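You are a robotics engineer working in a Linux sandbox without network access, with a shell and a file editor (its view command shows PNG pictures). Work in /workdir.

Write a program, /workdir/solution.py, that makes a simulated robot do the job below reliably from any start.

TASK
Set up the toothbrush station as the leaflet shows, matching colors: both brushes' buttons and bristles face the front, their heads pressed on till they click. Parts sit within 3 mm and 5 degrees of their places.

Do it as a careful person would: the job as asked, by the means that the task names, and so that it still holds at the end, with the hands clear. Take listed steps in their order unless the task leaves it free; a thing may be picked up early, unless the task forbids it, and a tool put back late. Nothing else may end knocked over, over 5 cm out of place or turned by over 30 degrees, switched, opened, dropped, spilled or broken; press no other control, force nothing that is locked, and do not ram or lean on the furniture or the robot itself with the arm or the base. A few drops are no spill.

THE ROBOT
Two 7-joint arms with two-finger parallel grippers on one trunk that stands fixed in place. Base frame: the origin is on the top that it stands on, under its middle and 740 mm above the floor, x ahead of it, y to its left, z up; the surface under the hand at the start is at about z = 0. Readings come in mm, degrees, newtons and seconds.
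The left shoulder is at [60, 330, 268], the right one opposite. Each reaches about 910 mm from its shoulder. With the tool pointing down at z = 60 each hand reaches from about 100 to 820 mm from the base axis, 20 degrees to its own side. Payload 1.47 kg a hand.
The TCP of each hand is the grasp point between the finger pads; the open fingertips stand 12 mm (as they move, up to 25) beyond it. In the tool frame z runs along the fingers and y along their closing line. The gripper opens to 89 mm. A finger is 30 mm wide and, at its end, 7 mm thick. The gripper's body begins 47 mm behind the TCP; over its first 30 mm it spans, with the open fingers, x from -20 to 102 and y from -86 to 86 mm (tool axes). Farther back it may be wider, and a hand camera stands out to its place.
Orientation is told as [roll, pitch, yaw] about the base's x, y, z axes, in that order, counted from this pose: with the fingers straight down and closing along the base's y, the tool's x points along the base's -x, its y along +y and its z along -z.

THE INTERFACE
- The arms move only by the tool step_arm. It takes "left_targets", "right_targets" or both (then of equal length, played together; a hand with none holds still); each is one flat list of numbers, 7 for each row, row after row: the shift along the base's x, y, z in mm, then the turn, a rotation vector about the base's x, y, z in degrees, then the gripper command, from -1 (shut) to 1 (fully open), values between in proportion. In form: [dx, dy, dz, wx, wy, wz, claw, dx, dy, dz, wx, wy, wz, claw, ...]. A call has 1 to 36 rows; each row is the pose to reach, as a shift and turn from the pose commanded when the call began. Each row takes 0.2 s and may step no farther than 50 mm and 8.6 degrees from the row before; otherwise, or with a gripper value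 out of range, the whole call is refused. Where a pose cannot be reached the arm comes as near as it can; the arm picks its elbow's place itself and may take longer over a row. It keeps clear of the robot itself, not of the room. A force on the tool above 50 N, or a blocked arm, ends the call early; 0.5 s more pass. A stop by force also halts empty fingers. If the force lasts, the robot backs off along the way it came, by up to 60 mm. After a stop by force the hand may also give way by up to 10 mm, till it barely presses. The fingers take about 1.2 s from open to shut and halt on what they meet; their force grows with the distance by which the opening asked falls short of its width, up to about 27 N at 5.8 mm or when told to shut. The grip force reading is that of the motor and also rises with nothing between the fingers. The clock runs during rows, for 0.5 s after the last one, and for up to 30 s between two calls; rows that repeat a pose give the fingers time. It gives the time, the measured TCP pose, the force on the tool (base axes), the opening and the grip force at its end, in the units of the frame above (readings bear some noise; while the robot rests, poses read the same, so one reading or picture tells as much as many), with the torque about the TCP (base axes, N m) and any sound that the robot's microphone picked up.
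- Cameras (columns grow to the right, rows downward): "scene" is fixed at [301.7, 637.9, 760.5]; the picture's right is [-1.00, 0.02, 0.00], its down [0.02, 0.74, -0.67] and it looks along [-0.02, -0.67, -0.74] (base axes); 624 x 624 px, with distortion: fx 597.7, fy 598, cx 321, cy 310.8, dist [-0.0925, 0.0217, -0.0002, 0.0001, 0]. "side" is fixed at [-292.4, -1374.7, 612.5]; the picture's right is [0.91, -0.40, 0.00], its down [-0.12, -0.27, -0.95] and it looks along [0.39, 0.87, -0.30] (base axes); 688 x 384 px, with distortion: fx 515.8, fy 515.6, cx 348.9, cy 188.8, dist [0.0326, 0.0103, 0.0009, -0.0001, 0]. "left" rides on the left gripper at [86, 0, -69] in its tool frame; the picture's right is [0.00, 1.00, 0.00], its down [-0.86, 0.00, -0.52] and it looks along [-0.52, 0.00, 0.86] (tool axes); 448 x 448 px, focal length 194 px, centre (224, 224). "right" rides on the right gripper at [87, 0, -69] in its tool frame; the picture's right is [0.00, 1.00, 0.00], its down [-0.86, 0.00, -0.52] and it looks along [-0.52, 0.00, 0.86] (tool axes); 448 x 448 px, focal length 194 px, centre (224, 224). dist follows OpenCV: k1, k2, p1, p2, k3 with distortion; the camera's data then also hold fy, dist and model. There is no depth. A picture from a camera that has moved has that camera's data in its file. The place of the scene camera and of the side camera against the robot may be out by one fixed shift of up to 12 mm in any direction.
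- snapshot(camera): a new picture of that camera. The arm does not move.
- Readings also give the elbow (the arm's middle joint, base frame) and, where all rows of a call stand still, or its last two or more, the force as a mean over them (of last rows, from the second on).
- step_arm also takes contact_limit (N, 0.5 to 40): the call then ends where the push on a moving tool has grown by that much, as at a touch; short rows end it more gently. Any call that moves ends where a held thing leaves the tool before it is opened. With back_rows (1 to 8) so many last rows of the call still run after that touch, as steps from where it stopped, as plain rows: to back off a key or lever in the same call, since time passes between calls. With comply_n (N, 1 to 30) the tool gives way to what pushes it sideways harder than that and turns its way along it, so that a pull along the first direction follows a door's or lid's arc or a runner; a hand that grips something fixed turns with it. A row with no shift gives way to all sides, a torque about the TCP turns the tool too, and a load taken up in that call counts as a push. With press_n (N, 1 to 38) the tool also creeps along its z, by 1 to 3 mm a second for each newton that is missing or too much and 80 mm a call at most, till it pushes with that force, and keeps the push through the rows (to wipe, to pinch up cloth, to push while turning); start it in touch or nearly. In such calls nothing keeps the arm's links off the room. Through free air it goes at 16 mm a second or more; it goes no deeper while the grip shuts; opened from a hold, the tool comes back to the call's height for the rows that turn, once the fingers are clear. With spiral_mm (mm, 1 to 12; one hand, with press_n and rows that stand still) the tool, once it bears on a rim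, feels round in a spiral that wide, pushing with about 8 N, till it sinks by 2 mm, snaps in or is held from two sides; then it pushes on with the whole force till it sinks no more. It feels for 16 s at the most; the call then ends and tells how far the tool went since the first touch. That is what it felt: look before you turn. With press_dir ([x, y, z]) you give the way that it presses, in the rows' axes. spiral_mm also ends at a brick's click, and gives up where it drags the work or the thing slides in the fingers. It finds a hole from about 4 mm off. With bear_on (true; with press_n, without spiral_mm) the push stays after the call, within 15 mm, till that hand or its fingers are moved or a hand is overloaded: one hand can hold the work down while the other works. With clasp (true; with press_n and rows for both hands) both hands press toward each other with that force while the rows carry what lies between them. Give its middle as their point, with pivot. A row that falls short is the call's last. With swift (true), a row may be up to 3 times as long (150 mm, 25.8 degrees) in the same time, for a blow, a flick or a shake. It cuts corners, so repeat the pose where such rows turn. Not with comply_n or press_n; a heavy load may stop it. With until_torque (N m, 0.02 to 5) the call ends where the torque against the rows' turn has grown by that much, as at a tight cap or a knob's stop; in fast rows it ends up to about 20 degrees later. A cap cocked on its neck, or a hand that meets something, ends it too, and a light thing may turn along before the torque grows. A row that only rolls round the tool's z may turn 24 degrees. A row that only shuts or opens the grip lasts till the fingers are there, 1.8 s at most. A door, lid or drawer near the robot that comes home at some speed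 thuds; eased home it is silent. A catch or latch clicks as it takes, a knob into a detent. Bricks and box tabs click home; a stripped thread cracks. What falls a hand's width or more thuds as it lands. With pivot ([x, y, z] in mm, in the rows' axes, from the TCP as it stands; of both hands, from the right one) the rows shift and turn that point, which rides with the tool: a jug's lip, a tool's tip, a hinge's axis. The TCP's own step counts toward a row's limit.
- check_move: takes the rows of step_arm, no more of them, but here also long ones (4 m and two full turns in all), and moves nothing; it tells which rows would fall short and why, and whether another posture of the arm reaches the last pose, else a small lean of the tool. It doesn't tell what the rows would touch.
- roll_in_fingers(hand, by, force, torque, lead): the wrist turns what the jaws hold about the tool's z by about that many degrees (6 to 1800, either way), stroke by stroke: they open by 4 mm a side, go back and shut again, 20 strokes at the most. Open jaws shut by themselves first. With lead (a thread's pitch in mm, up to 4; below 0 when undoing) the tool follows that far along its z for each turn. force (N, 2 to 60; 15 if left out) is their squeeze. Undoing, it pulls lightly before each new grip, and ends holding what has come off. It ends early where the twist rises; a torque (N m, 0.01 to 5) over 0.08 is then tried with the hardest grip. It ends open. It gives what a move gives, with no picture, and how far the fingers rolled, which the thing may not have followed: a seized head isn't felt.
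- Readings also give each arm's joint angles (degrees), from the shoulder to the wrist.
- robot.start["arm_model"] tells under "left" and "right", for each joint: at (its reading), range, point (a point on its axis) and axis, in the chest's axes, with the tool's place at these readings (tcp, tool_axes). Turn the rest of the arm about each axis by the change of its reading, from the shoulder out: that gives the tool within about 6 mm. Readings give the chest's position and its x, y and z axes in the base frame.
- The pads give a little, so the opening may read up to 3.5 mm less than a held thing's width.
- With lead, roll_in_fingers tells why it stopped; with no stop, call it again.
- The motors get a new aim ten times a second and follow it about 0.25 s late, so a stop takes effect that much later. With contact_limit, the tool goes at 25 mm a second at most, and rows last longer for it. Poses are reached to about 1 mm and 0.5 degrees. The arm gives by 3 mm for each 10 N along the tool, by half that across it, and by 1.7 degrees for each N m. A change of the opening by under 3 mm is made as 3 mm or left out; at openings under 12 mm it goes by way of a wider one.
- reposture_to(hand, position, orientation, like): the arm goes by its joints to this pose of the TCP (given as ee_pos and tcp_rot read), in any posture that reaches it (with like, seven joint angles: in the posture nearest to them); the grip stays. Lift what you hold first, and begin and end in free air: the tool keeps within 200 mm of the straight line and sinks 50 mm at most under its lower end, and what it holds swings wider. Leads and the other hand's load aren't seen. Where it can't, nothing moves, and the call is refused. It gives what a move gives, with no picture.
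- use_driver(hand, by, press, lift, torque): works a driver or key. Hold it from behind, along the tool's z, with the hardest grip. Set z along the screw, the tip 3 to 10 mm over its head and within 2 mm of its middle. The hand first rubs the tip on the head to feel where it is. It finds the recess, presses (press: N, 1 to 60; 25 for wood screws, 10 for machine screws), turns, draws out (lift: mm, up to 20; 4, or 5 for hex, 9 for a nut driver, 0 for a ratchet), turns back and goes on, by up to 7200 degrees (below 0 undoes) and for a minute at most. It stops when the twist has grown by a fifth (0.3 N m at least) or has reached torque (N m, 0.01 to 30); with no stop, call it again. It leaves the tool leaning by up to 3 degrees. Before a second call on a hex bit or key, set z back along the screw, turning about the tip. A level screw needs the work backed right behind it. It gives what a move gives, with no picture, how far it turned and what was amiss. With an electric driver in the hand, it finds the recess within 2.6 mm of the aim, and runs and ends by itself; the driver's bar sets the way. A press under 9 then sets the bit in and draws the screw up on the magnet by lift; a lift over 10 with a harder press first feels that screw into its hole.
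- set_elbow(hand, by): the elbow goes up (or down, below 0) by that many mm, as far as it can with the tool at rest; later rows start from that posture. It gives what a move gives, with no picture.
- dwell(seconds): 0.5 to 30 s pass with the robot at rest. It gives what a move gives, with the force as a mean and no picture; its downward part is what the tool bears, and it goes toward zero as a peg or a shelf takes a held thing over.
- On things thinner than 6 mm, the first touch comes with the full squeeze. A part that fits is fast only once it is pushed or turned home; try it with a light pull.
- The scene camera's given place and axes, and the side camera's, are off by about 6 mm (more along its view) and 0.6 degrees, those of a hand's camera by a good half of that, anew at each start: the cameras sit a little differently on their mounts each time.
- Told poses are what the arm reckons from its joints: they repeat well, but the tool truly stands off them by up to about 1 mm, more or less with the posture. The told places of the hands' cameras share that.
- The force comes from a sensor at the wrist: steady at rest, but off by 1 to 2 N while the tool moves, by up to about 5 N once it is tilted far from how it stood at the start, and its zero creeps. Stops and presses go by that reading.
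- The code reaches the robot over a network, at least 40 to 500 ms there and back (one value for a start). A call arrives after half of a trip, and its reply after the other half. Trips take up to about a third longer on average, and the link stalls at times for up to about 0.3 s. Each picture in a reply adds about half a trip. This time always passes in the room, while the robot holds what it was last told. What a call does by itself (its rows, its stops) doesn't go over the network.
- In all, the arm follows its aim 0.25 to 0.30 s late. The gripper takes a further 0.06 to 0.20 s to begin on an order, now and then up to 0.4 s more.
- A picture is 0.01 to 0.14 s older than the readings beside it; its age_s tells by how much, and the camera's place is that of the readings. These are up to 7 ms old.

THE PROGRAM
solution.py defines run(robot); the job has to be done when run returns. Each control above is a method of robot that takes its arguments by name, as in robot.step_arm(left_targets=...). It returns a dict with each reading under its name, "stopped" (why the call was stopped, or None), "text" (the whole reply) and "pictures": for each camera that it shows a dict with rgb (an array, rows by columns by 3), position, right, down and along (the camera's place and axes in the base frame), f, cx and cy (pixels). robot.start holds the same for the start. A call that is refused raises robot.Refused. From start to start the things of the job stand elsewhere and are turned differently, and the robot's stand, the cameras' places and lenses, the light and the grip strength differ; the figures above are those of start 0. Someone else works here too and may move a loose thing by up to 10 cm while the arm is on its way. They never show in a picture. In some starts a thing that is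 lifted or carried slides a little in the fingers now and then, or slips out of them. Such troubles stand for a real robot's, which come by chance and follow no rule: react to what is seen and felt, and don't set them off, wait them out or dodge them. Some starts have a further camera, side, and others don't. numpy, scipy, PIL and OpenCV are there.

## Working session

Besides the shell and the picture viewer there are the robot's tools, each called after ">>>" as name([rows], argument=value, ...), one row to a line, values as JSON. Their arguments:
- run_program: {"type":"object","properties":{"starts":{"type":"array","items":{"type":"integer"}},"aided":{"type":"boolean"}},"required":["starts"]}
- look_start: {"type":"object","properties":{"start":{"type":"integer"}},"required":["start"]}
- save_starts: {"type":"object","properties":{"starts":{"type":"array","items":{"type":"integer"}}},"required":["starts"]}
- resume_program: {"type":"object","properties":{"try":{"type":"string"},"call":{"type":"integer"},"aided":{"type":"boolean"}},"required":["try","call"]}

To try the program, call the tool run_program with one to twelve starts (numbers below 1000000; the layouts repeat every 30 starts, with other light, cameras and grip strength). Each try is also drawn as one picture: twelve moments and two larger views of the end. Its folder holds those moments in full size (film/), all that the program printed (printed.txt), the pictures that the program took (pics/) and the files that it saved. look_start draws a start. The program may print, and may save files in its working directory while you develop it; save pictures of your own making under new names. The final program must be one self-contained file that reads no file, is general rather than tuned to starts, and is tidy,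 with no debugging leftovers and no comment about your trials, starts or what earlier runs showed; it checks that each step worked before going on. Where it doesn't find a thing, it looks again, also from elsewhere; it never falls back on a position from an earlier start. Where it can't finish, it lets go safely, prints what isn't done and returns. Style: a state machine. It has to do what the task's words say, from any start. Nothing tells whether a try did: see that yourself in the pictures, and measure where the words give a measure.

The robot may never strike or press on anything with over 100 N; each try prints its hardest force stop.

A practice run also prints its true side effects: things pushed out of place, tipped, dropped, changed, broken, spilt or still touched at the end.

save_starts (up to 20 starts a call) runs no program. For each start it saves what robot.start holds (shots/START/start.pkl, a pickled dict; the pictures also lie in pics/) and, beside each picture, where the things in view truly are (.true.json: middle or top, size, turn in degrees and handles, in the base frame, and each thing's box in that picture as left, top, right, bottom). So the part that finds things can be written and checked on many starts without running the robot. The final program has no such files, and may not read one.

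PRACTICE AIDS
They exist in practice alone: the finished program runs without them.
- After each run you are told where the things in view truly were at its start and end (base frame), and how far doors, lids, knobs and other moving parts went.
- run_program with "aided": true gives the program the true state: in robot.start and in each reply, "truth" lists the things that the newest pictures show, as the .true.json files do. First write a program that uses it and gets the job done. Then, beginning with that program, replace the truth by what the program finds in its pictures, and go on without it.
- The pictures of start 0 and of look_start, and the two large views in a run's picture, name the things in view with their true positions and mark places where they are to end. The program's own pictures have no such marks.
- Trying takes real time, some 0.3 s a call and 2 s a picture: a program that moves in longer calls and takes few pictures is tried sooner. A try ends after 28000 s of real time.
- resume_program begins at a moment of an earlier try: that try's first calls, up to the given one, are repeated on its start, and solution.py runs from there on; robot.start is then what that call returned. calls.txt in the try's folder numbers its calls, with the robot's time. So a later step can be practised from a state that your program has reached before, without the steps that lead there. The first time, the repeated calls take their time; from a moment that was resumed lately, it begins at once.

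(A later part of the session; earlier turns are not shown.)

```bash
cd /workdir; cat src/e_arms.py src/f_plan.py | head -c 29500
```

```text
# ---------------------------------------------------------------------- the arms

WIDE_OPEN = 88.8
ROWS_A_CALL = 36
BEHIND_TOOL = (0, 0, -246.8)


class Halted(Exception):
    """A move through free air ended before its goal."""


def rows_through(start, path, stride):
    """Poses along a path, no farther apart than one row may go."""
    rows = []
    for goal in path:
        count = int(np.ceil(max(distance(start, goal) / stride, angle_between(start, goal) / 8, 1)))
        rows += [blend(start, goal, (i + 1) / count) for i in range(count)]
        start = goal
    return rows


class Arm:
    """One arm with its gripper and camera. It keeps track of the pose that is commanded: its aim."""

    def __init__(self, robot, readings, name, side):
        self.robot, self.readings, self.name, self.side = robot, readings, name, side
        self.shoulder = np.add(readings["chest position"], readings["arm_model"][name]["point"][1])
        self.camera = Camera()
        self.aim, self.opening = self.tool, self.gap

    @property
    def tool(self):
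        roll, pitch, yaw = self.readings[self.name + "_tcp_rot"]
        return tool_pose(self.readings[self.name + "_ee_pos"], yaw, pitch, roll)

    @property
    def gap(self):
        return self.readings[self.name + "_finger_gap"]

    def wrist(self, tool):
        """For a tool pose: where the forearm ends, and the axis of the joint there."""
        behind = apply(tool, BEHIND_TOOL)
        axis = unit(np.cross(tool[:3, 2], behind - self.shoulder))
        return behind + 76 * np.cross(tool[:3, 2], axis), axis

    def wrist_room(self, tool, cloud):
        """The gap between the wrist's housing and a cloud of points."""
        middle, axis = self.wrist(tool)
        along = np.clip((cloud - middle) @ axis, -60, 60)
        return np.linalg.norm(cloud - middle - along[:, None] * axis, axis=1).min(initial=np.inf) - 50

    def posture(self, tool):
        """For a tool pose: its tip, its yaw without wrapping, how far the wrist is wound, and the arm's stretch."""
        tip, yaw = lean_and_yaw(tool @ DOWN)
        x, y, _ = apply(tool, BEHIND_TOOL) - self.shoulder
        bearing = np.degrees(np.arctan2(y, x))
        winding = nearest_turn(self.side * (yaw - bearing), 165)
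        return tip, bearing + self.side * winding, winding, np.linalg.norm(self.wrist(tool)[0] - self.shoulder)

    def strain(self, tool):
        """How hard a tool pose is for this arm; inf if it is out of reach."""
        tip, _, winding, stretch = self.posture(tool)
        if not 145 < stretch < 635:
            return np.inf
        return (np.linalg.norm(tip) / 8 + max(0, 12 - winding, winding - 320) / 3
                + max(0, 200 - stretch, stretch - 480) / 15 + max(0, self.shoulder[0] - apply(tool, BEHIND_TOOL)[0]))

    def sweep(self, start, goal, stride, present=False):
        """Poses from start to goal, with the wrist turning the way that its range allows."""
        (tip0, yaw0, winding, _), (tip1, yaw1, _, _) = self.posture(start), self.posture(goal)
        if present:
            wound = self.readings[self.name + "_joint angles"][6] + 180
            yaw0 += self.side * (nearest_turn(winding, wound) - winding)
        count = int(max(distance(start, goal) / stride, np.linalg.norm([*tip1 - tip0, yaw1 - yaw0]) / 7.5)) + 1
        return [pose(start[:3, 3] * (1 - s) + goal[:3, 3] * s, tip0 * (1 - s) + tip1 * s)
                @ spin(Z, yaw0 * (1 - s) + yaw1 * s) @ DOWN for s in np.linspace(0, 1, count + 1)]

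    def targets(self, rows):
        """Poses as rows for the robot. A turn that passes half a circle goes on the same way round."""
        claw, turn, flat = np.clip(2 * self.opening / WIDE_OPEN - 1, -1, 1), np.zeros(3), []
        for row in rows:
            short = turn_between(self.aim, row)
            ways = short + np.outer((0, -360, 360), unit(short))
            turn = ways[np.linalg.norm(ways - turn, axis=1).argmin()]
            flat += map(float, (*(row - self.aim)[:3, 3], *turn, claw))
        return {self.name + "_targets": flat}

    def reachable(self, rows):
        """How many of these poses, one after the other, the robot expects to reach."""
        try:
            short = re.search(r"fall short\D*(\d+)", self.robot.check_move(**self.targets(rows))["text"])
        except self.robot.Refused:
            return len(rows) - 1
        return int(short[1]) - 1 if short else len(rows)

    def reaches(self, goal):
        rows = self.sweep(self.aim, goal, 50, present=True)[5::5] + [goal]
        return self.reachable(rows) == len(rows)

    def play(self, rows, **options):
        reply = self.robot.step_arm(**self.targets(rows), **options)
        self.readings.update(reply)
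        self.aim = rows[-1]
        return reply

    def move(self, path, stride=45):
        """Goes along a path through free air."""
        rows = rows_through(self.aim, path + path[-1:], stride)
        while rows:
            count = next((i for i, row in enumerate(rows[:ROWS_A_CALL]) if angle_between(self.aim, row) > 165),
                         ROWS_A_CALL)
            stopped, rows = self.play(rows[:count])["stopped"], rows[count:]
            if stopped or distance(self.aim, self.tool) > 8 or angle_between(self.aim, self.tool) > 4:
                self.aim = self.tool
                raise Halted
        self.take_stock()

    def take_stock(self):
        """With nothing pushing on the tool, it stands where it was sent."""
        self.aim = blend(self.aim, self.tool, np.clip(distance(self.aim, self.tool) / 2, 0.3, 1))

    def push(self, path, limit, stride=4):
        """Feels its way along a short path till the push has grown by limit newtons, and gives the reply."""
        start, goal = [self.aim, *path][-2:]
        way = (goal - start)[:3, 3]
        rows = rows_through(self.aim, path, max(stride, np.linalg.norm(way) / 24))
        reply = self.play(rows[:ROWS_A_CALL], contact_limit=limit)
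        if reply["stopped"]:
            on_the_way = blend(start, goal, (self.tool - start)[:3, 3] @ way / max(way @ way, 1e-6))
            self.aim = on_the_way if distance(on_the_way, self.tool) < 3 else self.tool
        elif "out of reach" in reply["text"]:
            self.aim = self.tool
        return reply

    def set_opening(self, opening):
        """Opens or shuts the fingers, after easing off any push that is left."""
        if distance(self.aim, self.tool) > 2:
            self.play([self.tool] * 2)
        self.opening = opening
        self.play([self.aim])
        if opening:
            self.take_stock()

    def lift_elbow(self):
        height = self.readings[self.name + "_elbow"][2]
        if height < 380:
            try:
                self.readings.update(self.robot.set_elbow(hand=self.name, by=480 - height))
            except self.robot.Refused:
                pass


# ---------------------------------------------------------------------- planning

PITCHES = (0, *(sign * pitch for pitch in (10, 20, 30, 45, 60, 75, 90, 105, 120, 135) for sign in (1, -1)))
STEEPEST = 62
AMPLE = 25.0
BACK_OUT = 72
CRUISE = 225
# No hold at all: the fingers are shut and push the part.
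SHUT = Hold((0, 0, 0), 0, 0, None, 0)

# Where a part is to go: its pose there, the way in and the distances of a Seat, a cost and the spins allowed.
Goal = namedtuple("Goal", "pose way length hover cost spins")


class Plan(namedtuple("Plan", "arm part hold grip opening goal spin release")):
    """How an arm takes a part and brings it to a goal.

    The grip is the tool's pose in the part's frame. The fingers are at opening before and at release after.
    A part may be given a spin on the way.
    """

    @property
    def end(self):
        return self.goal.pose @ spin(Z, self.spin) @ self.grip

    @property
    def by_sight(self):
        """Whether only the part's mark tells which way it faces in the fingers."""
        return bool(self.part.mark) and not self.hold.flat


class Shape:
    """What moves with a tool: the gripper at some opening and, as a box, a part that it holds."""

    def __init__(self, opening, part=None, held=None, hand=True):
        solids = list(gripper(round(opening))) if hand else []
        if part:
            solids.append(block(*zip(part.low, part.high), "hidden", place=held, step=50))
        self.normals, self.offsets = np.vstack([s.normals for s in solids]), np.concatenate([s.offsets for s in solids])
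        self.starts = np.cumsum([0] + [len(s.offsets) for s in solids[:-1]])
        self.points = np.vstack([points for s in solids for points in (s.corners, s.points)])
        self.low, self.high = self.points.min(0) - AMPLE, self.points.max(0) + AMPLE

    def clearance(self, tools, cloud, walls=(), enough=0.0):
        """The least gap, over these tool poses, to a cloud of points and to walls. It gives up below enough."""
        least = AMPLE
        for tool in tools:
            local = apply(inverse(tool), cloud)
            local = local[((local > self.low) & (local < self.high)).all(1)]
            if len(local):
                least = min(least, np.maximum.reduceat(local @ self.normals.T - self.offsets, self.starts, 1).min())
            points = apply(tool, self.points)
            least = min([least] + [wall.room(points).min() for wall in walls])
            if least < enough:
                break
        return least


bare_hand = lru_cache(None)(Shape)


@lru_cache(None)
def grips(part):
    """Each way to hold a part: the hold, the tool's pose in the part's frame and a cost."""
    return [(hold, backed(pose(hold.at) @ spin(Z, yaw) @ spin(Y, pitch) @ DOWN, tip_reach(hold.width) - hold.depth),
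             hold.cost + abs(nearest_turn(2 * yaw)) / 40 * part.faced + abs(pitch) / (8 if pitch > 0 else 12))
            for hold in part.holds for yaw in hold.yaws or range(0, 360, 15) for pitch in PITCHES]


def bite(part, grip, opening):
    """How far the fingertips go past the part's nearest point."""
    return tip_reach(opening) - apply(inverse(grip), part.corners)[:, 2].min()


def look_distance(part, grip, opening):
    """From how far back the hand looks at a part before it takes it."""
    return max(75, bite(part, grip, opening) + 45)


def fingerprint(tool):
    return tuple(np.round(tool[:3] * (8, 8, 8, 0.2) + 0.01).flat)


def crowding(clearance):
    return max(0, 9 - clearance)


class Planner:
    """Chooses grips and paths that keep clear of all that is known."""

    def __init__(self, scene, arms, make_way):
        self.scene, self.arms, self.make_way = scene, arms, make_way
        self.failures, self.out_of_reach = Counter(), set()

    def cloud(self, things):
        clouds = [apply(t.pose, t.cloud()) for t in things if t is not self.scene.board and not t.holder]
        pegs = [peg + Z * z for peg in self.scene.pegs for z in range(0, 15, 3)]
        return np.vstack([np.zeros((0, 3)), *clouds, *pegs])

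    @cached_property
    def posts(self):
        """The arms' own feet and the mast between them, drawn large: near them the robot may not reach a pose."""
        posts = [lathe([(0, 72), (330, 72)], "hidden", pose(arm.shoulder * (1, 1, 0)), 12) for arm in self.arms]
        return posts + [block((-60, 100), (-45, 45), (0, 130), "hidden", step=500)]

    def shape(self, arm):
        held = next((part for part in self.scene.parts if part.holder is arm), None)
        return Shape(max(arm.gap, arm.opening), held, held and held.pose)

    def clear_above(self, arm, tool):
        """The lowest pose from this one up that the arm reaches and that is well clear of all, or None."""
        shape, cloud, walls = self.shape(arm), self.cloud(self.scene.known()), self.scene.walls
        higher = (raised(tool, by) for by in range(0, 200, 20))
        return next((t for t in higher if arm.strain(t) < 20 and shape.clearance([t], cloud, walls) > 22), None)

    def route(self, arm, goal, lowest, stride):
        """A path from where the arm is: up, across at the lowest height that is clear, and down to the goal."""
        shape = self.shape(arm)
        cloud, sweep, best = self.cloud(self.scene.known()), arm.sweep(arm.aim, goal, stride, present=True), None
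        lowest = max(lowest, min(arm.aim[2, 3], goal[2, 3]), self.scene.unknown_height() + 45)
        for height in np.arange(lowest, 460, 15):
            path = [raised(tool, max(0, height - tool[2, 3])) for tool in sweep]
            clearance = shape.clearance(path, cloud, self.scene.walls, best[0] if best else 0)
            if best is None or clearance > best[0]:
                best = clearance if np.isfinite([arm.strain(tool) for tool in path]).all() else min(clearance, 5), path
            if best[0] > 20:
                break
        path = best[1] if best else sweep
        return [path[0], *path, path[-1], goal]

    def seat_goals(self, part):
        seat = part.seat
        way = self.scene.base.pose[:3, :3] @ seat.way
        spins = [0] if part.faced else range(0, 360, 15)
        return [Goal(raised(self.scene.seat_pose(part), seat.lift), way, seat.length, seat.hover, 0, spins)]

    def stage_goals(self, part):
        return [Goal(self.scene.stage_pose(part), -Z, 0, 20, 0, [0])]

    def free_goals(self, part, near, turn=SAME, shunned=()):
        """Free places on the board to set a part down, turned like this and away from the shunned points."""
        grid = np.array([(x, y, 0) for x in range(-120, 121, 20) for y in range(-340, 341, 20)])
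        spots = apply(self.scene.board.pose, grid)
        lane = apply(self.scene.base.pose, [(x, y, 0) for x in (-90, -130) for y in (-50, 0, 50)])
        taken = np.vstack([self.cloud(self.scene.known(part))[::5], lane])[:, :2]
        size = np.ptp(apply(turn, part.corners)[:, :2], axis=0).max()
        room = np.linalg.norm(spots[:, None, :2] - taken, axis=2).min(1) - size / 2
        costs = np.where(room > 25, np.maximum(0, 70 - room) / 3 + np.linalg.norm(spots - near, axis=1) / 40, np.inf)
        for point in shunned:
            costs[np.linalg.norm((spots - point)[:, :2], axis=1) < 140] = np.inf
        rest = pose((*-apply(turn, part.middle)[:2], 0.5 - apply(turn, part.corners)[:, 2].min())) @ turn
        goals, spins = [], [0] if lean(turn) else range(0, 360, 30)
        while len(goals) < 4 and np.isfinite(costs).any():
            best = costs.argmin()
            goals.append(Goal(pose(spots[best]) @ rest, -Z, 0, 25, costs[best], spins))
            costs[np.linalg.norm(spots - spots[best], axis=1) < 70] = np.inf
        return goals

    def lying_goals(self, part, near):
        """Free places and ways to lay a part down from which it can then be stood up."""
        place = part.holder.tool @ part.pose if part.holder else part.pose
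        roll = np.degrees(np.arctan2(place[2, 1], -place[2, 0])) * (45 < lean(place) < 135) * part.faced
        turns = [spin(Z, way) @ spin(Y, 90) @ spin(Z, roll) for way in (180, 135, 225, 90, 270)]
        return [goal for turn in turns for goal in self.free_goals(part, near, turn)
                if (distance(goal.pose, place) > 40 or angle_between(goal.pose, place) > 30)
                and self.can_stand_up(part, goal.pose)]

    def can_stand_up(self, part, place):
        """Whether an arm has room to take a part at this pose from its top end."""
        kept, part.pose = part.pose, place
        cloud = self.cloud(self.scene.known(part))
        from_top = [(cost, plan) for cost, plan in self.takings(part) if plan.grip[2, 2] < -0.6 and cost < 70]
        found = any(list(self.openings(plan, cloud)) for _, plan in sorted(from_top, key=lambda way: way[0])[:6])
        part.pose = kept
        return found

    def takings(self, part):
        """Each way for an arm to come at a part as it rests, with a cost."""
        floor = self.scene.floor(part.centre)
        for hold, grip, cost in grips(part):
            tool = part.pose @ grip
            if tool[2, 2] > -np.cos(np.radians(STEEPEST)) or abs(tool[2, 1]) > 0.3:
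                continue
            tips = [(x, y * (hold.width / 2 + 14), tip_reach(hold.width)) for x in (-15, 15) for y in (-1, 1)]
            lowest, height = apply(tool, tips)[:, 2].min(), apply(part.pose, hold.at)[2]
            if lowest < floor + 2.5:
                tool, lowest = raised(tool, floor + 2.5 - lowest), floor + 2.5
            lever = abs(hold.at[2] - part.middle[2]) * np.sin(np.radians(lean(part.pose)))
            if lowest < height - 2:
                for arm in self.arms:
                    total = cost + 0.3 * lever + 30 * abs(tool[2, 1])
                    total += self.failures[part, arm, hold] + self.failures[part, arm]
                    total += arm.strain(tool) + max(0, -arm.side * tool[1, 3]) / 40
                    total += abs(arm.posture(tool)[1] - arm.posture(arm.aim)[1]) / 200
                    yield total, Plan(arm, part, hold, inverse(part.pose) @ tool, *[None] * 4)

    def openings(self, plan, cloud):
        """The taking with the opening that keeps best clear of all else, if one does."""
        tool, options = plan.part.pose @ plan.grip, []
        squeeze = 5 - bare_hand(round(plan.hold.width)).clearance([tool], cloud[:0], self.posts)
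        margins = [(16, 0), (9, 3)] + [(5, 12)] * (lean(plan.part.pose) > 45)
        for margin, cost in margins if squeeze < 32 and plan.arm.wrist_room(tool, cloud) > 0 else ():
            opening = min(plan.hold.width + margin, WIDE_OPEN)
            way = [backed(tool, by) for by in np.arange(0, look_distance(plan.part, plan.grip, opening), 12)]
            clearance = bare_hand(round(opening)).clearance(way, cloud, enough=2.5)
            if clearance >= 2.5 and self.fits(plan, opening, way):
                options.append((cost + crowding(clearance) + max(0, squeeze) / 2, plan._replace(opening=opening)))
        lift = [raised(tool, by) for by in range(0, 200, 20)]
        if options and bare_hand(round(plan.hold.width)).clearance(lift, cloud, enough=2) >= 2:
            yield min(options, key=lambda option: option[0])

    def fits(self, plan, opening, way):
        """Whether the open hand passes the part itself and the walls."""
        own = apply(plan.part.pose, plan.part.cloud())
        return bare_hand(round(opening)).clearance(way[:1], own, self.scene.walls, 1) >= 1

    def bringings(self, plan, goals):
        """The plan with each goal and each spin that the part may have there, with a cost.

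        A round part with a mark is seated only from a grip in which the camera sees the mark.
        """
        part, arm = plan.part, plan.arm
        if plan.by_sight and plan.grip[0, 0] > -0.3:
            goals = [goal for goal in goals if not goal.length]
        start = arm.posture(arm.aim if part.holder else part.pose @ plan.grip)[1]
        for goal in goals:
            for angle in goal.spins:
                tool = goal.pose @ spin(Z, angle) @ plan.grip
                if tool[2, 2] < -np.cos(np.radians(STEEPEST)):
                    yaw = arm.posture(tool)[1]
                    facing = abs(nearest_turn(angle if part.faced else yaw)) / 45
                    cost = goal.cost + arm.strain(tool) + abs(yaw - start) / 60 + facing
                    yield cost, plan._replace(goal=goal, spin=angle)

    def releases(self, plan, cloud):
        """The plan with the way of letting go that keeps best clear of all else, if one does.

        A part that is laid down may be let go just above the board.
        """
        goal, width, walls = plan.goal, plan.hold.width, self.scene.walls
        end = raised(plan.end, 6 * (lean(goal.pose) > 45))
        way_in = [pose(-goal.way * out) @ end for out in np.arange(0, goal.hover + 20, 15)]
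        way_out = [backed(end, by) for by in range(0, 80, 15)]
        own = apply(inverse(plan.grip), plan.part.cloud())
        own = apply(end, own[abs(own[:, 1]) > width / 2 + 1])
        for margin, cost in ((14, 0), (20, 1), (8, 2)) if plan.arm.wrist_room(end, cloud) > 0 else ():
            hand = bare_hand(round(width + margin))
            clearance = hand.clearance(way_out, cloud, walls, 1.5)
            others = hand.clearance(way_out, own), bare_hand(round(width)).clearance(way_in, cloud, walls)
            if min(clearance, *others) >= 1.5:
                yield cost + crowding(clearance) / 2, plan._replace(release=min(width + margin, WIDE_OPEN))
                return

    def is_in_reach(self, plan):
        """Asks the robot whether the arm can follow a plan, and remembers the end of it that can't be reached."""
        arm, part, end = plan.arm, plan.part, plan.end
        start = arm.aim if part.holder else part.pose @ plan.grip
        keys = [(arm, fingerprint(tool)) for tool in (start, end)]
        if self.out_of_reach.intersection(keys):
            return False
        self.make_way(arm)
        hover, fetch = pose(-plan.goal.way * plan.goal.hover) @ end, []
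        if not part.holder:
            look = backed(start, look_distance(part, plan.grip, plan.opening))
            above = raised(look, max(0, CRUISE - look[2, 3]))
            fetch = arm.sweep(arm.aim, above, 50, present=True)[5::5] + [above, look, start, raised(start, 100)]
        rows = fetch + arm.sweep(raised(start, 100), raised(hover, 50), 50, bool(part.holder))[5::5]
        rows += [hover, end, backed(end, BACK_OUT)]
        reached = arm.reachable(rows)
        if reached < len(rows):
            self.out_of_reach.add(keys[reached >= len(fetch)])
        return reached == len(rows)

    def plan(self, part, goals, limit, held=None):
        """The best plan that costs no more than limit, or None. With held, that plan's grip is kept."""
        cloud, order, released = self.cloud(self.scene.known(part)), itertools.count(), {}
        queue = [(cost, next(order), 0, plan) for cost, plan in self.takings(part)] if not held else [(0, -1, 1, held)]
        heapq.heapify(queue)
        self.out_of_reach.clear()
        while queue and queue[0][0] <= limit and len(self.out_of_reach) < 60:
            cost, _, stage, plan = heapq.heappop(queue)
            if stage == 0:
                onward = self.openings(plan, cloud)
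            elif stage == 1:
                onward = self.bringings(plan, goals)
            elif stage == 2:
                key = fingerprint(plan.end), plan.hold
                if key not in released:
                    released[key] = [(more, done.release) for more, done in self.releases(plan, cloud)]
                onward = [(more, plan._replace(release=release)) for more, release in released[key]]
            elif self.is_in_reach(plan):
                return plan
            else:
                onward = []
            for more, further in onward:
                heapq.heappush(queue, (cost + more, next(order), stage + 1, further))
        return None

    def slides(self, part, cloud):
        """The shifts along the board that bring a lying part, without meeting anything, to where it has room."""
        box = Shape(0, part, SAME, hand=False)
        least = min(box.clearance([part.pose], cloud, enough=-AMPLE), 0) - 1
        for heading in np.degrees(np.arctan2(part.pose[1, 2], part.pose[0, 2])) + np.arange(0, 360, 10):
            for shift in np.outer(range(10, 220, 10), spin(Z, heading)[:3, 0]):
                room = box.clearance([pose(shift) @ part.pose], cloud)
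                if room > 20 and np.linalg.norm(shift) > 25:
                    if (abs(apply(inverse(self.scene.board.pose), part.centre + shift)[:2]) < BOARD_HALF - 40).all():
                        yield heading, shift
                    break
                if room < least:
                    break

    def strokes(self, part, cloud):
        """Each way for the shut fingers to push a lying part out into the open from its near end, with a cost."""
        own = apply(part.pose, part.cloud())
        floor = max(own[:, 2].min(), self.scene.floor(part.centre))
        tips = (0, 0), (30, 0), (-30, 0), (0, 25), (0, -25)
        for heading, shift in self.slides(part, cloud):
            way = unit(shift)
            tail = own[own @ way < (own @ way).min() + 8].mean(0)
            goal = Goal(pose(shift + way * 12) @ part.pose, -Z, 0, 0, 0, [0])
            for turn, (pitch, roll), aside in itertools.product(range(0, 360, 90), tips, (0, 6, -6)):
                x, y, _ = tail - way * 25 + np.cross(Z, way) * aside
                tip = tool_pose((x, y, floor + 3.5 + abs(pitch) / 4 + abs(roll) / 8), heading + turn, pitch, roll)
                start = backed(tip, tip_reach(0))
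                for arm in self.arms:
                    cost = np.linalg.norm(shift) / 10 + abs(aside) / 2 + turn % 180 / 20 + self.failures[part, arm]
                    yield cost + arm.strain(start), Plan(arm, part, SHUT, inverse(part.pose) @ start, 0, goal, 0, 40)

    def nudge(self, part):
        """The best stroke in which the hand meets nothing but the part, or None."""
        cloud, own, hand = self.cloud(self.scene.known(part)), apply(part.pose, part.cloud()), bare_hand(0)
        for cost, plan in sorted(self.strokes(part, cloud), key=lambda stroke: stroke[0]):
            start = part.pose @ plan.grip
            if cost < 60 and hand.clearance([start], cloud) >= 2 and hand.clearance([start], own) >= 1:
                path = [blend(start, plan.end, share) for share in np.linspace(0, 1, 12)]
                path += [raised(tool, by) for tool in (start, plan.end) for by in range(20, 200, 20)]
                if (hand.clearance(path, cloud, self.scene.walls, 2) >= 2 and plan.arm.wrist_room(start, cloud) > 0
                        and self.is_in_reach(plan)):
                    return plan
        return None

    def in_the_way(self, part):
        """The loose parts that stand near a part or near its way into the seat, the nearest first."""
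        seat, box = part.seat, Shape(0, part, SAME, hand=False)
        way_in = [self.scene.seat_pose(part) @ pose(-seat.way * out) for out in np.arange(0, seat.hover + 20, 15)]
        gaps = {}
        for other in self.scene.known(part, self.scene.board, self.scene.base):
            if not other.placed:
                cloud = apply(other.pose, other.cloud())
                gaps[other] = (box.clearance(way_in, cloud) - AMPLE * 0.6,
                               min(np.linalg.norm(cloud - at, axis=1).min() for at in (part.centre, way_in[0][:3, 3])))
        return ([other for other, (gap, _) in gaps.items() if gap < 0],
                sorted((other for other, (_, gap) in gaps.items() if gap < 90), key=lambda other: gaps[other][1]))

    def next_step(self, part):
        """A plan that seats a part or, failing that, one that makes it easier: it or a neighbour is put elsewhere."""
        blocking, near = self.in_the_way(part)
        ready = not part.slides or self.scene.is_staged(part) or self.scene.is_engaged(part)
        goals = self.seat_goals(part) if ready else self.stage_goals(part)

        def aside(thing, limit=150):
            shunned = () if thing is part else (part.centre, self.scene.seat_pose(part)[:3, 3])
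            return self.plan(thing, self.free_goals(thing, thing.centre, shunned=shunned), limit)

        def onward():
            plan = self.plan(part, goals, 30)
            if plan or lean(part.pose) < 20:
                return plan
            return aside(part, 85) or self.plan(part, self.lying_goals(part, part.centre), 120)

        def hinders(other):
            kept, other.pose = other.pose, None
            try:
                return onward()
            finally:
                other.pose = kept

        def plans():
            yield from map(aside, blocking)
            yield onward()
            yield from map(aside, filter(hinders, near))
            yield self.plan(part, goals, 90)
            yield lean(part.pose) > 20 and self.nudge(part)
            yield from map(aside, near)
            yield aside(part)

        return next(filter(None, plans()), None)
```

```bash
cd /workdir; cat src/g_job.py
```

```text
# ---------------------------------------------------------------------- the job

TOUCH = 6
PRESSES = (16, 24, 32)
TRIES_A_PART = 16

# Where a hand stands to look the board over, from the base and toward its own side: x, y, z, yaw, pitch.
OUTLOOKS = ((-100, 250, 260, 15, 0), (-160, 110, 235, 5, -25), (-40, 60, 235, 90, 0), (-60, 190, 240, 170, 0))
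# Where it stands to look round one place.
CLOSE_LOOKS = ((-40, 0, 225, 20, 0), (0, -40, 225, 90, 0), (40, 0, 225, 170, 0))
# Where it stands to see each side of a standing part.
SIDE_LOOKS = ((-135, 0, 225, 10, 0), (0, -135, 225, 90, 0), (125, 0, 225, 180, 0), (0, 135, 225, 270, 0))
# Where a part that meets its seat's rim is tried next, in mm along and across the line of sight.
HOPS = 1.8 * np.array([(0, 0), (0, 0), (1, 0), (-1, 0), (0.5, 0.9), (-0.5, -0.9), (0.5, -0.9), (-0.5, 0.9), (2, 0),
                       (-2, 0), (0, 0), (1.5, 0.9), (-1.5, -0.9), (1.5, -0.9), (-1.5, 0.9), (3, 0), (-3, 0)])


class Job:
    """The state machine. Each state is a method that gives the next state, or None at the end."""

    def __init__(self, robot):
        self.robot, readings = robot, dict(robot.start)
        self.arms = [Arm(robot, readings, "right", -1), Arm(robot, readings, "left", 1)]
        self.scene = Scene()
        self.planner = Planner(self.scene, self.arms, self.make_way)
        self.views = [self.view(arm, robot.start["pictures"][arm.name]) for arm in self.arms]
        self.plan, self.pickup, self.ending, self.surveyed = None, 0, False, False
        self.tries, self.searches, self.studies, self.setbacks = Counter(), Counter(), Counter(), Counter()

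    def run(self):
        state = self.find_station
        while state:
            try:
                state = state()
            except (Halted, self.robot.Refused):
                state = self.recover

    # ------------------------------------------------------------------ what the states share

    @property
    def held(self):
        return next((part for part in self.scene.parts if part.holder), None)

    def view(self, arm, picture):
        return View(arm.camera, picture, arm.tool, [(gripper(round(each.gap)), each.tool) for each in self.arms])

    def look(self, arm):
        reply = self.robot.snapshot(camera=arm.name)
        arm.readings.update(reply)
        return self.view(arm, reply["pictures"][arm.name])

    def park(self, arm):
        rest = tool_pose((330, 470 * arm.side, 380), 50 * arm.side)
        if distance(arm.aim, rest) > 10:
            arm.move(self.planner.route(arm, rest, CRUISE, 45))

    def make_way(self, arm):
        self.park(next(other for other in self.arms if other is not arm))

    def go(self, arm, goal, lowest=CRUISE, stride=45):
        """Brings a hand to a pose, with the other arm out of its way."""
        self.make_way(arm)
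        arm.move(self.planner.route(arm, goal, lowest, stride), stride)
        arm.lift_elbow()

    def views_round(self, arm, centre, outlooks):
        """Pictures from those of these places round a centre that the arm reaches."""
        for x, y, z, yaw, pitch in outlooks:
            at = centre[0] + x, centre[1] + y * arm.side, max(z, self.scene.unknown_height() + 50)
            tool = tool_pose(at, yaw * arm.side, pitch)
            tool = self.planner.clear_above(arm, tool)
            if tool is None:
                continue
            self.make_way(arm)
            if not arm.reaches(tool):
                self.park(arm)
            if arm.reaches(tool):
                self.go(arm, tool)
                yield self.look(arm)

    def goal(self):
        """The plan's goal; a seat is taken from where it was seen last."""
        return self.planner.seat_goals(self.plan.part)[0] if self.plan.goal.length else self.plan.goal

    def tool_at(self, out):
        """The tool's pose with the held part so far out from its goal."""
        goal = self.goal()
        return pose(-goal.way * out) @ goal.pose @ spin(Z, self.plan.spin) @ inverse(self.plan.part.pose)

    def still_out(self):
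        return float((self.tool_at(0) - self.plan.arm.tool)[:3, 3] @ self.goal().way)

    def has_slipped(self):
        return self.plan.arm.gap < min(self.plan.hold.width / 2, 9)

    def let_go(self, opening):
        """Opens the fingers, leaves the part where they held it, and draws the hand back."""
        arm, part = self.plan.arm, self.plan.part
        if part.holder:
            part.pose, part.holder, part.pivot = arm.tool @ part.pose, None, part.middle
        arm.set_opening(opening)
        arm.move([backed(arm.aim, 15), backed(arm.aim, BACK_OUT)], 25)

    # ------------------------------------------------------------------ finding things

    def find_station(self):
        """Finds the board and the base in the first pictures, or else in further ones from high up."""
        scene = self.scene
        for arm in (*self.arms, None):
            scene.find_board(self.views)
            choices = self.views, *([view] for view in self.views)
            if scene.board.pose is not None and any(scene.locate(scene.base, views) for views in choices):
                scene.calibrate(self.views, [scene.board, scene.base], (10, 6, 3, 1.5))
                return self.survey
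            if arm:
                arm.move([tool_pose((300, 170 * arm.side, 380))])
                self.views.append(self.look(arm))
        return self.finish

    def survey(self):
        """Looks the board over with each hand, learns how the cameras sit, and finds the parts."""
        scene = self.scene
        for arm in self.arms:
            self.views += self.views_round(arm, scene.base.centre, OUTLOOKS)
        scene.find_board(self.views)
        scene.calibrate(self.views, [scene.base], (10, 6, 3, 1.5))
        for part in scene.missing():
            scene.locate(part, self.views)
        scene.calibrate(self.views, scene.known(scene.board), (2.5, 1.5))
        scene.pegs = [part.pose[:3, 3] for part in scene.known() if part.name.endswith("head")]
        self.surveyed = True
        return self.choose

    def find(self):
        """Looks for a missing thing: round where it was seen last, then all over the board."""
        scene = self.scene
        thing = min(scene.missing(), key=lambda t: self.searches[t])
        busy = self.held and self.held.holder
        self.searches[thing] += 1
        if thing in scene.last_seen and self.searches[thing] == 1:
            near = apply(scene.last_seen[thing], thing.middle)
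            arm = min(self.arms, key=lambda a: a.strain(tool_pose((*near[:2], CRUISE), 90 * a.side)) + 6 * (a is busy))
            views = list(self.views_round(arm, near, CLOSE_LOOKS))
        else:
            near, centre = None, scene.board.centre + (40 - 45 * self.searches[thing] % 90, 0, 0)
            views = [view for arm in self.arms for view in self.views_round(arm, centre, OUTLOOKS)]
        if views:
            scene.search(views, near, wary=self.searches[thing] < 3)
        self.searches = Counter({lost: self.searches[lost] for lost in scene.missing()})
        if self.held and self.searches[scene.base] > 3:
            scene.base.pose = scene.last_seen[scene.base]
            return self.give_up
        return self.replan if self.held else self.choose

    # ------------------------------------------------------------------ one part

    def choose(self):
        """Plans for the first part in the leaflet's order that is not in its place."""
        scene = self.scene
        part = next((part for part in scene.parts if not part.placed), None)
        if self.ending:
            return self.finish
        needed = [thing for thing in scene.missing() if thing in (part, scene.base)]
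        if any(self.searches[thing] < (4 if thing in needed else 2) for thing in scene.missing()):
            return self.find
        if part is None:
            return self.inspect
        self.tries[part] += 1
        self.setbacks.clear()
        if needed or self.tries[part] > TRIES_A_PART:
            return self.finish
        self.plan = self.planner.next_step(part)
        if self.plan and self.plan.hold is SHUT:
            return self.nudge
        if self.plan:
            return self.study if self.has_to_study() else self.approach
        self.tries[part] += 5
        scene.forget(part)
        return self.find

    def has_to_study(self):
        plan = self.plan
        return plan.by_sight and plan.goal.length and not plan.part.mark_seen and self.studies[plan.part] < 3

    def study(self):
        """Looks at a standing part from one side after another, till its mark tells which way it faces."""
        part, views = self.plan.part, []
        self.studies[part] += 1
        for view in self.views_round(self.plan.arm, part.centre, SIDE_LOOKS):
            views.append(view)
            if self.scene.notice_moves(view) or self.scene.read_mark(part, views):
                break
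        return self.choose

    def nudge(self):
        """Pushes a part that can't be taken where it lies out into the open, and looks for it there."""
        plan, arm, part = self.plan, self.plan.arm, self.plan.part
        start, arm.opening = part.pose @ plan.grip, plan.release
        self.go(arm, raised(start, BACK_OUT))
        if self.scene.notice_moves(self.look(arm)):
            return self.choose
        arm.set_opening(0)
        if not arm.push([start], TOUCH)["stopped"]:
            arm.push([plan.end], TOUCH)
        part.pose = arm.tool @ inverse(plan.grip)
        self.scene.forget(part)
        arm.move([raised(arm.aim, BACK_OUT)], 25)
        arm.set_opening(plan.release)
        return self.choose

    def approach(self):
        """Looks at the part from close by, and again just before the fingers pass it, as it may have been moved."""
        plan, arm, part, scene = self.plan, self.plan.arm, self.plan.part, self.scene
        arm.opening = plan.opening
        self.go(arm, backed(part.pose @ plan.grip, look_distance(part, plan.grip, plan.opening)))
        view = self.look(arm)
        if not self.is_still_there(view) or scene.notice_moves(view):
            return self.choose
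        if scene.is_staged(part):
            part.pose = pose((*part.pose[:2, 3], scene.base.pose[2, 3])) @ upright(pose(-part.pose[:3, 3]) @ part.pose)
        measured = part.pose
        arm.move([backed(measured @ plan.grip, bite(part, plan.grip, plan.opening) + out) for out in (35, 10)], 25)
        if not self.is_still_there(self.look(arm)):
            return self.choose
        part.pose = measured
        return self.grasp

    def is_still_there(self, view):
        """Measures the part that is to be taken, and says whether the plan for it holds.

        Its spin doesn't matter if it is taken where it is round, only to be set down elsewhere.
        """
        plan, part, before = self.plan, self.plan.part, self.plan.part.pose
        if not self.scene.confirm(part, view, LEVEL):
            return not self.scene.distrust(part, view)
        if plan.by_sight and not plan.goal.length:
            part.pose = part.pose @ spin(Z, -lean_and_yaw(inverse(before) @ part.pose)[1])
        part.mark_seen &= distance(before, part.pose) < 8
        return distance(before, part.pose) < 5 and angle_between(before, part.pose) < 12 and not self.has_to_study()

    def grasp(self):
        """Feels its way down to the part, shuts the fingers and checks their gap."""
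        plan, arm, part = self.plan, self.plan.arm, self.plan.part
        tool, ready = part.pose @ plan.grip, self.scene.is_engaged(part) or self.scene.is_staged(part)
        arm.push([tool], TOUCH)
        held = inverse(arm.tool) @ part.pose
        if distance(arm.tool, tool) < 3:
            arm.set_opening(0)
        slack = min(0.9 + 0.2 * self.planner.failures[part, arm, plan.hold], 4) if plan.hold.flat else 4
        if abs(arm.gap - plan.hold.width) > slack:
            self.planner.failures[part, arm, plan.hold] += 4
            self.scene.forget(part)
            self.let_go(plan.opening)
            return self.choose
        part.mark_seen &= lean(part.pose) < 20
        part.pose, part.holder = pose(-Y * apply(held, plan.hold.at)[1]) @ held, arm
        part.pivot = np.array(plan.hold.at, float)
        self.pickup = arm.aim[2, 3]
        return self.insert if ready and plan.goal.length else self.carry

    def carry(self):
        """Lifts the part clear and brings it before its goal."""
        lowest, self.pickup = self.pickup + 35, 0
        self.go(self.plan.arm, raised(self.tool_at(self.goal().hover), 20 * (1 + self.goal().way[2])), lowest, 30)
        return self.lose if self.has_slipped() else self.align

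    def align(self):
        """Measures the part in the fingers and its goal in one picture."""
        plan, scene = self.plan, self.scene
        view = self.look(plan.arm)
        if self.has_slipped():
            return self.lose
        if scene.notice_moves(view):
            return self.replan
        if not scene.measure_held(plan.part, plan.hold, view):
            return self.put_down if plan.goal.length else self.insert
        grip = inverse(plan.part.pose)
        return self.replan if distance(grip, plan.grip) > 6 or angle_between(grip, plan.grip) > 5 else self.insert

    def replan(self):
        """Plans anew for the held part, after it has slid or something has moved."""
        plan, scene = self.plan, self.scene
        if any(not self.searches[thing] for thing in scene.missing()) or scene.base.pose is None:
            return self.find
        self.setbacks["replan"] += 1
        if not plan.goal.length or self.setbacks["replan"] > 6 or plan.part.seat.on.pose is None:
            return self.put_down
        held = plan._replace(grip=inverse(plan.part.pose))
        self.plan = self.planner.plan(plan.part, self.planner.seat_goals(plan.part), 90, held) or plan
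        return self.put_down if self.plan is plan else self.carry

    def put_down(self):
        """Plans to set the held part down at a free place, to be taken afresh; at the worst just as it is held."""
        plan, part, planner = self.plan._replace(grip=inverse(self.plan.part.pose)), self.plan.part, self.planner
        place = plan.arm.tool @ part.pose
        self.setbacks["put down"] += 1
        as_held = planner.free_goals(part, place[:3, 3], pose(-place[:3, 3]) @ place)
        if self.setbacks["put down"] > 3 or not as_held:
            self.lower()
            self.scene.forget(part)
            return self.choose
        plans = (planner.plan(part, goals(part, place[:3, 3]), 120, plan)
                 for goals in (planner.free_goals, planner.lying_goals))
        self.plan = next(filter(None, plans), plan._replace(goal=as_held[0], spin=0))
        return self.carry

    def insert(self):
        """Feels the part into its seat, or down onto the board."""
        plan, arm, goal = self.plan, self.plan.arm, self.goal()
        sight = unit(np.cross(goal.way, np.cross(arm.tool[:3, :3] @ (-0.5, 0, 0.87), goal.way)))
        hop = pose(HOPS[self.setbacks["rim"]] @ (sight, np.cross(goal.way, sight)) * bool(goal.length))
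        start, reply = max(self.still_out(), 2), {"stopped": None}
        if plan.part.slides and start > goal.length > 0:
            arm.move([hop @ self.tool_at(start)], 10)
            start = goal.length - 10
            reply = arm.push([hop @ self.tool_at(start)], TOUCH / 2, 1)
        for stretch in ((start, -5), (-20,)):
            if not reply["stopped"]:
                reply = arm.push([hop @ self.tool_at(out) for out in stretch], TOUCH)
        plan.part.clicked |= plan.part.clicks and has_clicked(reply)
        if self.has_slipped():
            return self.lose
        if goal.length and self.still_out() > (3 if plan.part.slides else goal.length - 3.5):
            return self.back_off
        return self.press if goal.length and plan.part.clicks else self.release

    def back_off(self):
        """The part has met its seat's rim: that tells how far it hangs out, and it is tried a little aside."""
        arm, part, goal = self.plan.arm, self.plan.part, self.goal()
        early = self.still_out() - goal.length
        if 2 < early < 15:
            part.pose = inverse(arm.tool) @ pose(goal.way * early) @ arm.tool @ part.pose
        self.setbacks["rim"] += 1
        spent = self.setbacks["rim"] == len(HOPS)
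        afresh = spent or early >= 15 or not HOPS[self.setbacks["rim"]].any()
        arm.move([pose(-goal.way * max(5, (goal.hover - self.still_out()) * afresh)) @ arm.aim], 20)
        if spent:
            self.setbacks["rim"] = 0
            return self.put_down
        if self.setbacks["rim"] == len(HOPS) // 2 + 2:
            self.scene.forget(self.scene.base)
            return self.find
        return self.align if afresh else self.insert

    def press(self):
        """Presses a head on, harder each time, till it clicks."""
        arm, part = self.plan.arm, self.plan.part
        for limit in PRESSES:
            if not part.clicked:
                deeper = max(self.still_out(), 0) + 0.3 * limit + 2.5
                part.clicked = has_clicked(arm.push([pose(self.goal().way * deeper) @ arm.aim], limit))
        return self.release

    def release(self):
        plan, goal = self.plan, self.goal()
        self.let_go(plan.release)
        rest = self.scene.seat_pose(plan.part) if goal.length else goal.pose
        shift = (rest - plan.part.pose)[:3, 3]
        plan.part.pose = pose(shift * np.maximum(abs(goal.way), Z).round()) @ plan.part.pose
        return self.verify

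    def verify(self):
        """Looks whether the part has stayed where it was put, and is in its place."""
        part, scene = self.plan.part, self.scene
        view = self.look(self.plan.arm)
        if scene.confirm(part, view, SEATED if self.plan.goal.length else LEVEL):
            part.placed = scene.is_in_place(part, min(1.5, 0.5 * (self.tries[part] - 1)))
        else:
            scene.forget(part)
        scene.notice_moves(view)
        return self.choose

    def lose(self):
        """The part has left the fingers."""
        arm, part = self.plan.arm, self.plan.part
        part.pose, arm.opening = arm.tool @ part.pose, self.plan.release
        self.scene.forget(part)
        arm.set_opening(arm.opening)
        return self.choose

    # ------------------------------------------------------------------ trouble, and the end

    def recover(self):
        """A move was stopped, fell short or was refused."""
        self.tries["halts"] += 1
        if self.held:
            with suppress(self.robot.Refused):
                self.plan.arm.set_opening(0)
            if self.has_slipped():
                return self.lose
        if self.tries["halts"] > 15:
            return self.give_up
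        if self.held:
            self.setbacks["halt"] += 1
            return self.carry if self.setbacks["halt"] == 1 else self.put_down
        if self.plan:
            self.planner.failures[self.plan.part, self.plan.arm, self.plan.hold] += 4
            self.planner.failures[self.plan.part, self.plan.arm] += 4
            with suppress(Halted, self.robot.Refused):
                self.park(self.plan.arm)
        return self.choose if self.surveyed else self.find_station

    def give_up(self):
        """Sets down what is held before it ends."""
        first, self.ending = not self.ending, True
        return self.put_down if first and self.held else self.finish

    def inspect(self):
        """A last look at the whole station from the front."""
        scene, arm = self.scene, self.plan.arm
        for view in self.views_round(arm, scene.base.centre, [(-170, 0, 250, 10, -25)]):
            if not scene.notice_moves(view):
                for part in scene.parts:
                    if part.placed and scene.is_bare(part) and scene.confirm(part, view, SEATED):
                        part.placed = scene.is_in_place(part, 1.5)
        self.tries["inspections"] += 1
        done = all(part.placed for part in scene.parts) and not scene.missing()
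        return self.finish if done or self.tries["inspections"] > 3 else self.choose

    def finish(self):
        """Lowers and lets go of what is still held, takes the hands away and tells what is not done."""
        for step in (self.lower, *(partial(self.park, arm) for arm in self.arms)):
            with suppress(Halted, self.robot.Refused):
                step()
        left = [part.name for part in self.scene.parts if not part.placed]
        print("Not in place: " + ", ".join(left) if left else "The toothbrush station is set up.")

    def lower(self):
        if self.held:
            arm = self.held.holder
            for _ in range(4):
                if arm.push([raised(arm.aim, -90)], TOUCH)["stopped"]:
                    break
            self.let_go(self.plan.release)


def has_clicked(reply):
    return bool(re.search("snap|click", str(reply.get("heard"))))


def run(robot):
    Job(robot).run()
```

```bash
cd /workdir/dev; ls; cat rp.py; cat ev_held.py; cat t3.py; cat show.py; cat expo.py; cat build.py
```

```text
P0.pkl
an.sh
base.py
build.py
cl.sh
colors.py
coverfit.py
crop.py
d_.py
drop.py
dv.py
e1.py
e2.py
e3.py
e4.py
e5.py
e6.py
e7.py
e8.py
e9.py
ed.py
ev_find.py
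ev_gone.py
ev_held.py
ev_lie.py
ev_marg.py
ev_mark.py
ev_mark2.py
ev_survey.py
exp1.py
exp3_tail.py
expo.py
lay.py
lg.sh
lib.py
m1.py
m2.py
mc.py
meas.py
mk3.py
mock.py
mont.py
mounts.pkl
moves.py
p.py
pl.py
pn.sh
rec.py
rect.py
rp.py
show.py
t.py
t1.py
t10.py
t11.py
t2.py
t20.py
t21.py
t22.py
t23.py
t24.py
t25.py
t3.py
t4.py
t5.py
t6.py
t7.py
t8.py
t9.py
tp.py
vf.sh
"""replay helpers: state of a run at a picture"""
from show import *
class FakeRobot:
    class Refused(Exception): pass
    def check_move(s,**k): return dict(text='every row')
def at(run,n):
    S,cams=shots(run); mounts(run,cams); s=next(x for x in S if x.n==n); sc=scene_of(s.belief); sc.walls=make_walls(sc.board)
    rd=dict(tape(run)[0][2]); rd.update(s.rd); arms=[Arm(FakeRobot(),rd,'right',-1),Arm(FakeRobot(),rd,'left',1)]
    return S,s,sc,Planner(sc,arms,lambda a:None)
def views(S,*ns): return [s.view for s in S if s.n in ns]
def part(sc,name): return next(p for p in sc.parts if p.name==name)
"""all in-hand measurements of recorded runs: score of each hypothesis and its error -> /tmp/held_K.pkl"""
from show import *
K=int(sys.argv[1]); rows=[]
for d in sorted(glob.glob('/workdir/runs/0[23]*')+glob.glob('/workdir/runs/019*'))[K::2]:
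    run=os.path.basename(d)
    try: S,cams=shots(run); mounts(run,cams)
    except Exception: continue
    last=None
    for s in S:
        if s.state=='approach': last=None
        if s.state!='align' or 'pink handle' not in s.belief: continue
        sc=scene_of(s.belief); part=next((p for p in sc.parts if p.holder),None)
        if not part or sc.base.pose is None or TN[part.name] not in s.truth or last==part.name: continue
        last=part.name
        hold=min(part.holds,key=lambda h:np.linalg.norm(apply(part.pose,h.at)-(0,0,tip_reach(h.width)-h.depth))); part.pivot=np.array(hold.at,float)
        view=s.view; gripped, evidence = part.pose, Evidence([view], sc.known(part)); twist=np.r_[np.ones(5), 0.03 if hold.flat else 1]; out=[]; t=s.truth[TN[part.name]]
        e0=np.linalg.norm(apply(view.tool@part.pose,part.middle)-t["centre"])
        for spread in (None,(4, 0, 6, 0, 6, 5),(10, 0, 14, 0, 30, 10)):
            part.pose, trial = gripped, twist * (SLID if spread else GRIPPED)
            if spread: evidence.climb(part, twist * spread, 6)
            match = sc.refine(part, [view], trial, (4, 2.5, 1.5)); a=evidence.agreement(part)
            out.append((match.share,match.length,a,np.linalg.norm(apply(view.tool@part.pose,part.middle)-t["centre"]),abs(lean(view.tool@part.pose)-t.get('tilt',0))))
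        rows.append((run,s.n,part.name,hold.at[2],e0,np.array(out)))
pickle.dump(rows,open(f'/tmp/held_{K}.pkl','wb'))
import pickle,numpy as np
np.set_printoptions(precision=2,suppress=True,linewidth=200)
R=sum((pickle.load(open(f'/tmp/held_{k}.pkl','rb')) for k in (0,1)),[]); print(len(R))
for run,n,name,z,e0,o in sorted(R,key=lambda r:r[2]):
    h=np.array([0,.1,.2]); old=np.argmax(o[:,0]+.5*o[:,2]-h); new=np.argmax(o[:,0]*o[:,1]/o[:,1].max()+.5*o[:,2]-h)
    if old or new or o[0,3]>3 or e0>3.5: print(run[1:],n,name[:9],z,'e0 %.1f'%e0,' | '.join('%.2f %3.0f %5.2f e%4.1f/%2.0f'%tuple(x) for x in o),old,new)
"""python show.py RUN n1 n2 ... : pictures of a tape with the beliefs that followed drawn in"""
from tp import *
import re, os
def logfile(run): return next(f for f in (f'/workdir/runs/{run}/log.txt',f'/workdir/runs/{run}/printed.txt') if os.path.exists(f))
def mounts(run,cams):
    m=[eval(l.split('mounts')[1]) for l in open(logfile(run)) if l.strip().startswith('mounts')]
    if m: cams["right"].mount,cams["left"].mount=map(np.array,m[min(1,len(m)-1)])
class Hand:
    def __init__(s,n): s.name=n
def scene_of(belief):
    sc=Scene()
    for t in [sc.board,sc.base]+sc.parts:
        t.pose,h,t.placed=belief[t.name]; t.holder=h and Hand(h)
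        if h: t.pivot=np.array(t.holds[0].at,float)
    return sc
if __name__=='__main__':
    run=sys.argv[1]; S,cams=shots(run); mounts(run,cams); ims=[]; raw='raw' in sys.argv; sca=next((float(a[1:]) for a in sys.argv if a[0]=='x'),2)
    for s in S:
        if str(s.n) in sys.argv[2:]:
            sc=scene_of(s.belief)
            im=overlay(s.view,sc.known(),s=2) if not raw else np.ascontiguousarray(cv2.resize(s.view.rgb[::-1,::-1,::-1].astype(np.uint8),None,fx=2,fy=2,interpolation=cv2.INTER_CUBIC))
            im=cv2.resize(im,None,fx=sca/2,fy=sca/2,interpolation=cv2.INTER_AREA); cv2.putText(im,f'{s.n} {s.hand} {s.state}',(5,20),0,.6,(0,0,255),2); ims.append(im)
    sheet(ims,min(len(ims),max(1,int(2000/448/sca))))
import pickle,glob,numpy as np,sys
rows=[]
for f in glob.glob('/workdir/shots/*/start.pkl'):
    st=pickle.load(open(f,'rb')); r=[int(f.split('/')[3])]
    for h in('left','right'):
        a=st['pictures'][h]['rgb'][:340]; r+=[(a.min(-1)>248).mean(),np.median(a)]
    rows.append(r)
rows=np.array(rows); np.set_printoptions(precision=2,suppress=True,linewidth=200); print(len(rows),sorted(rows[:,0].astype(int).tolist()))
print(rows[np.argsort(-rows[:,[1,3]].max(1))][:12]); print(rows[np.argsort(rows[:,[2,4]].min(1))][:6])
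import sys; from lib import *
src=source()
if sys.argv[1:]!=['final']: src+=open('/workdir/dev/rec.py').read()
if sys.argv[1:2]==['drop']: src+=open('/workdir/dev/drop.py').read()+'\nDROPS='+sys.argv[2]+'\n'
open('/workdir/solution.py','w').write(src); print(len(src.splitlines()),'lines')
```

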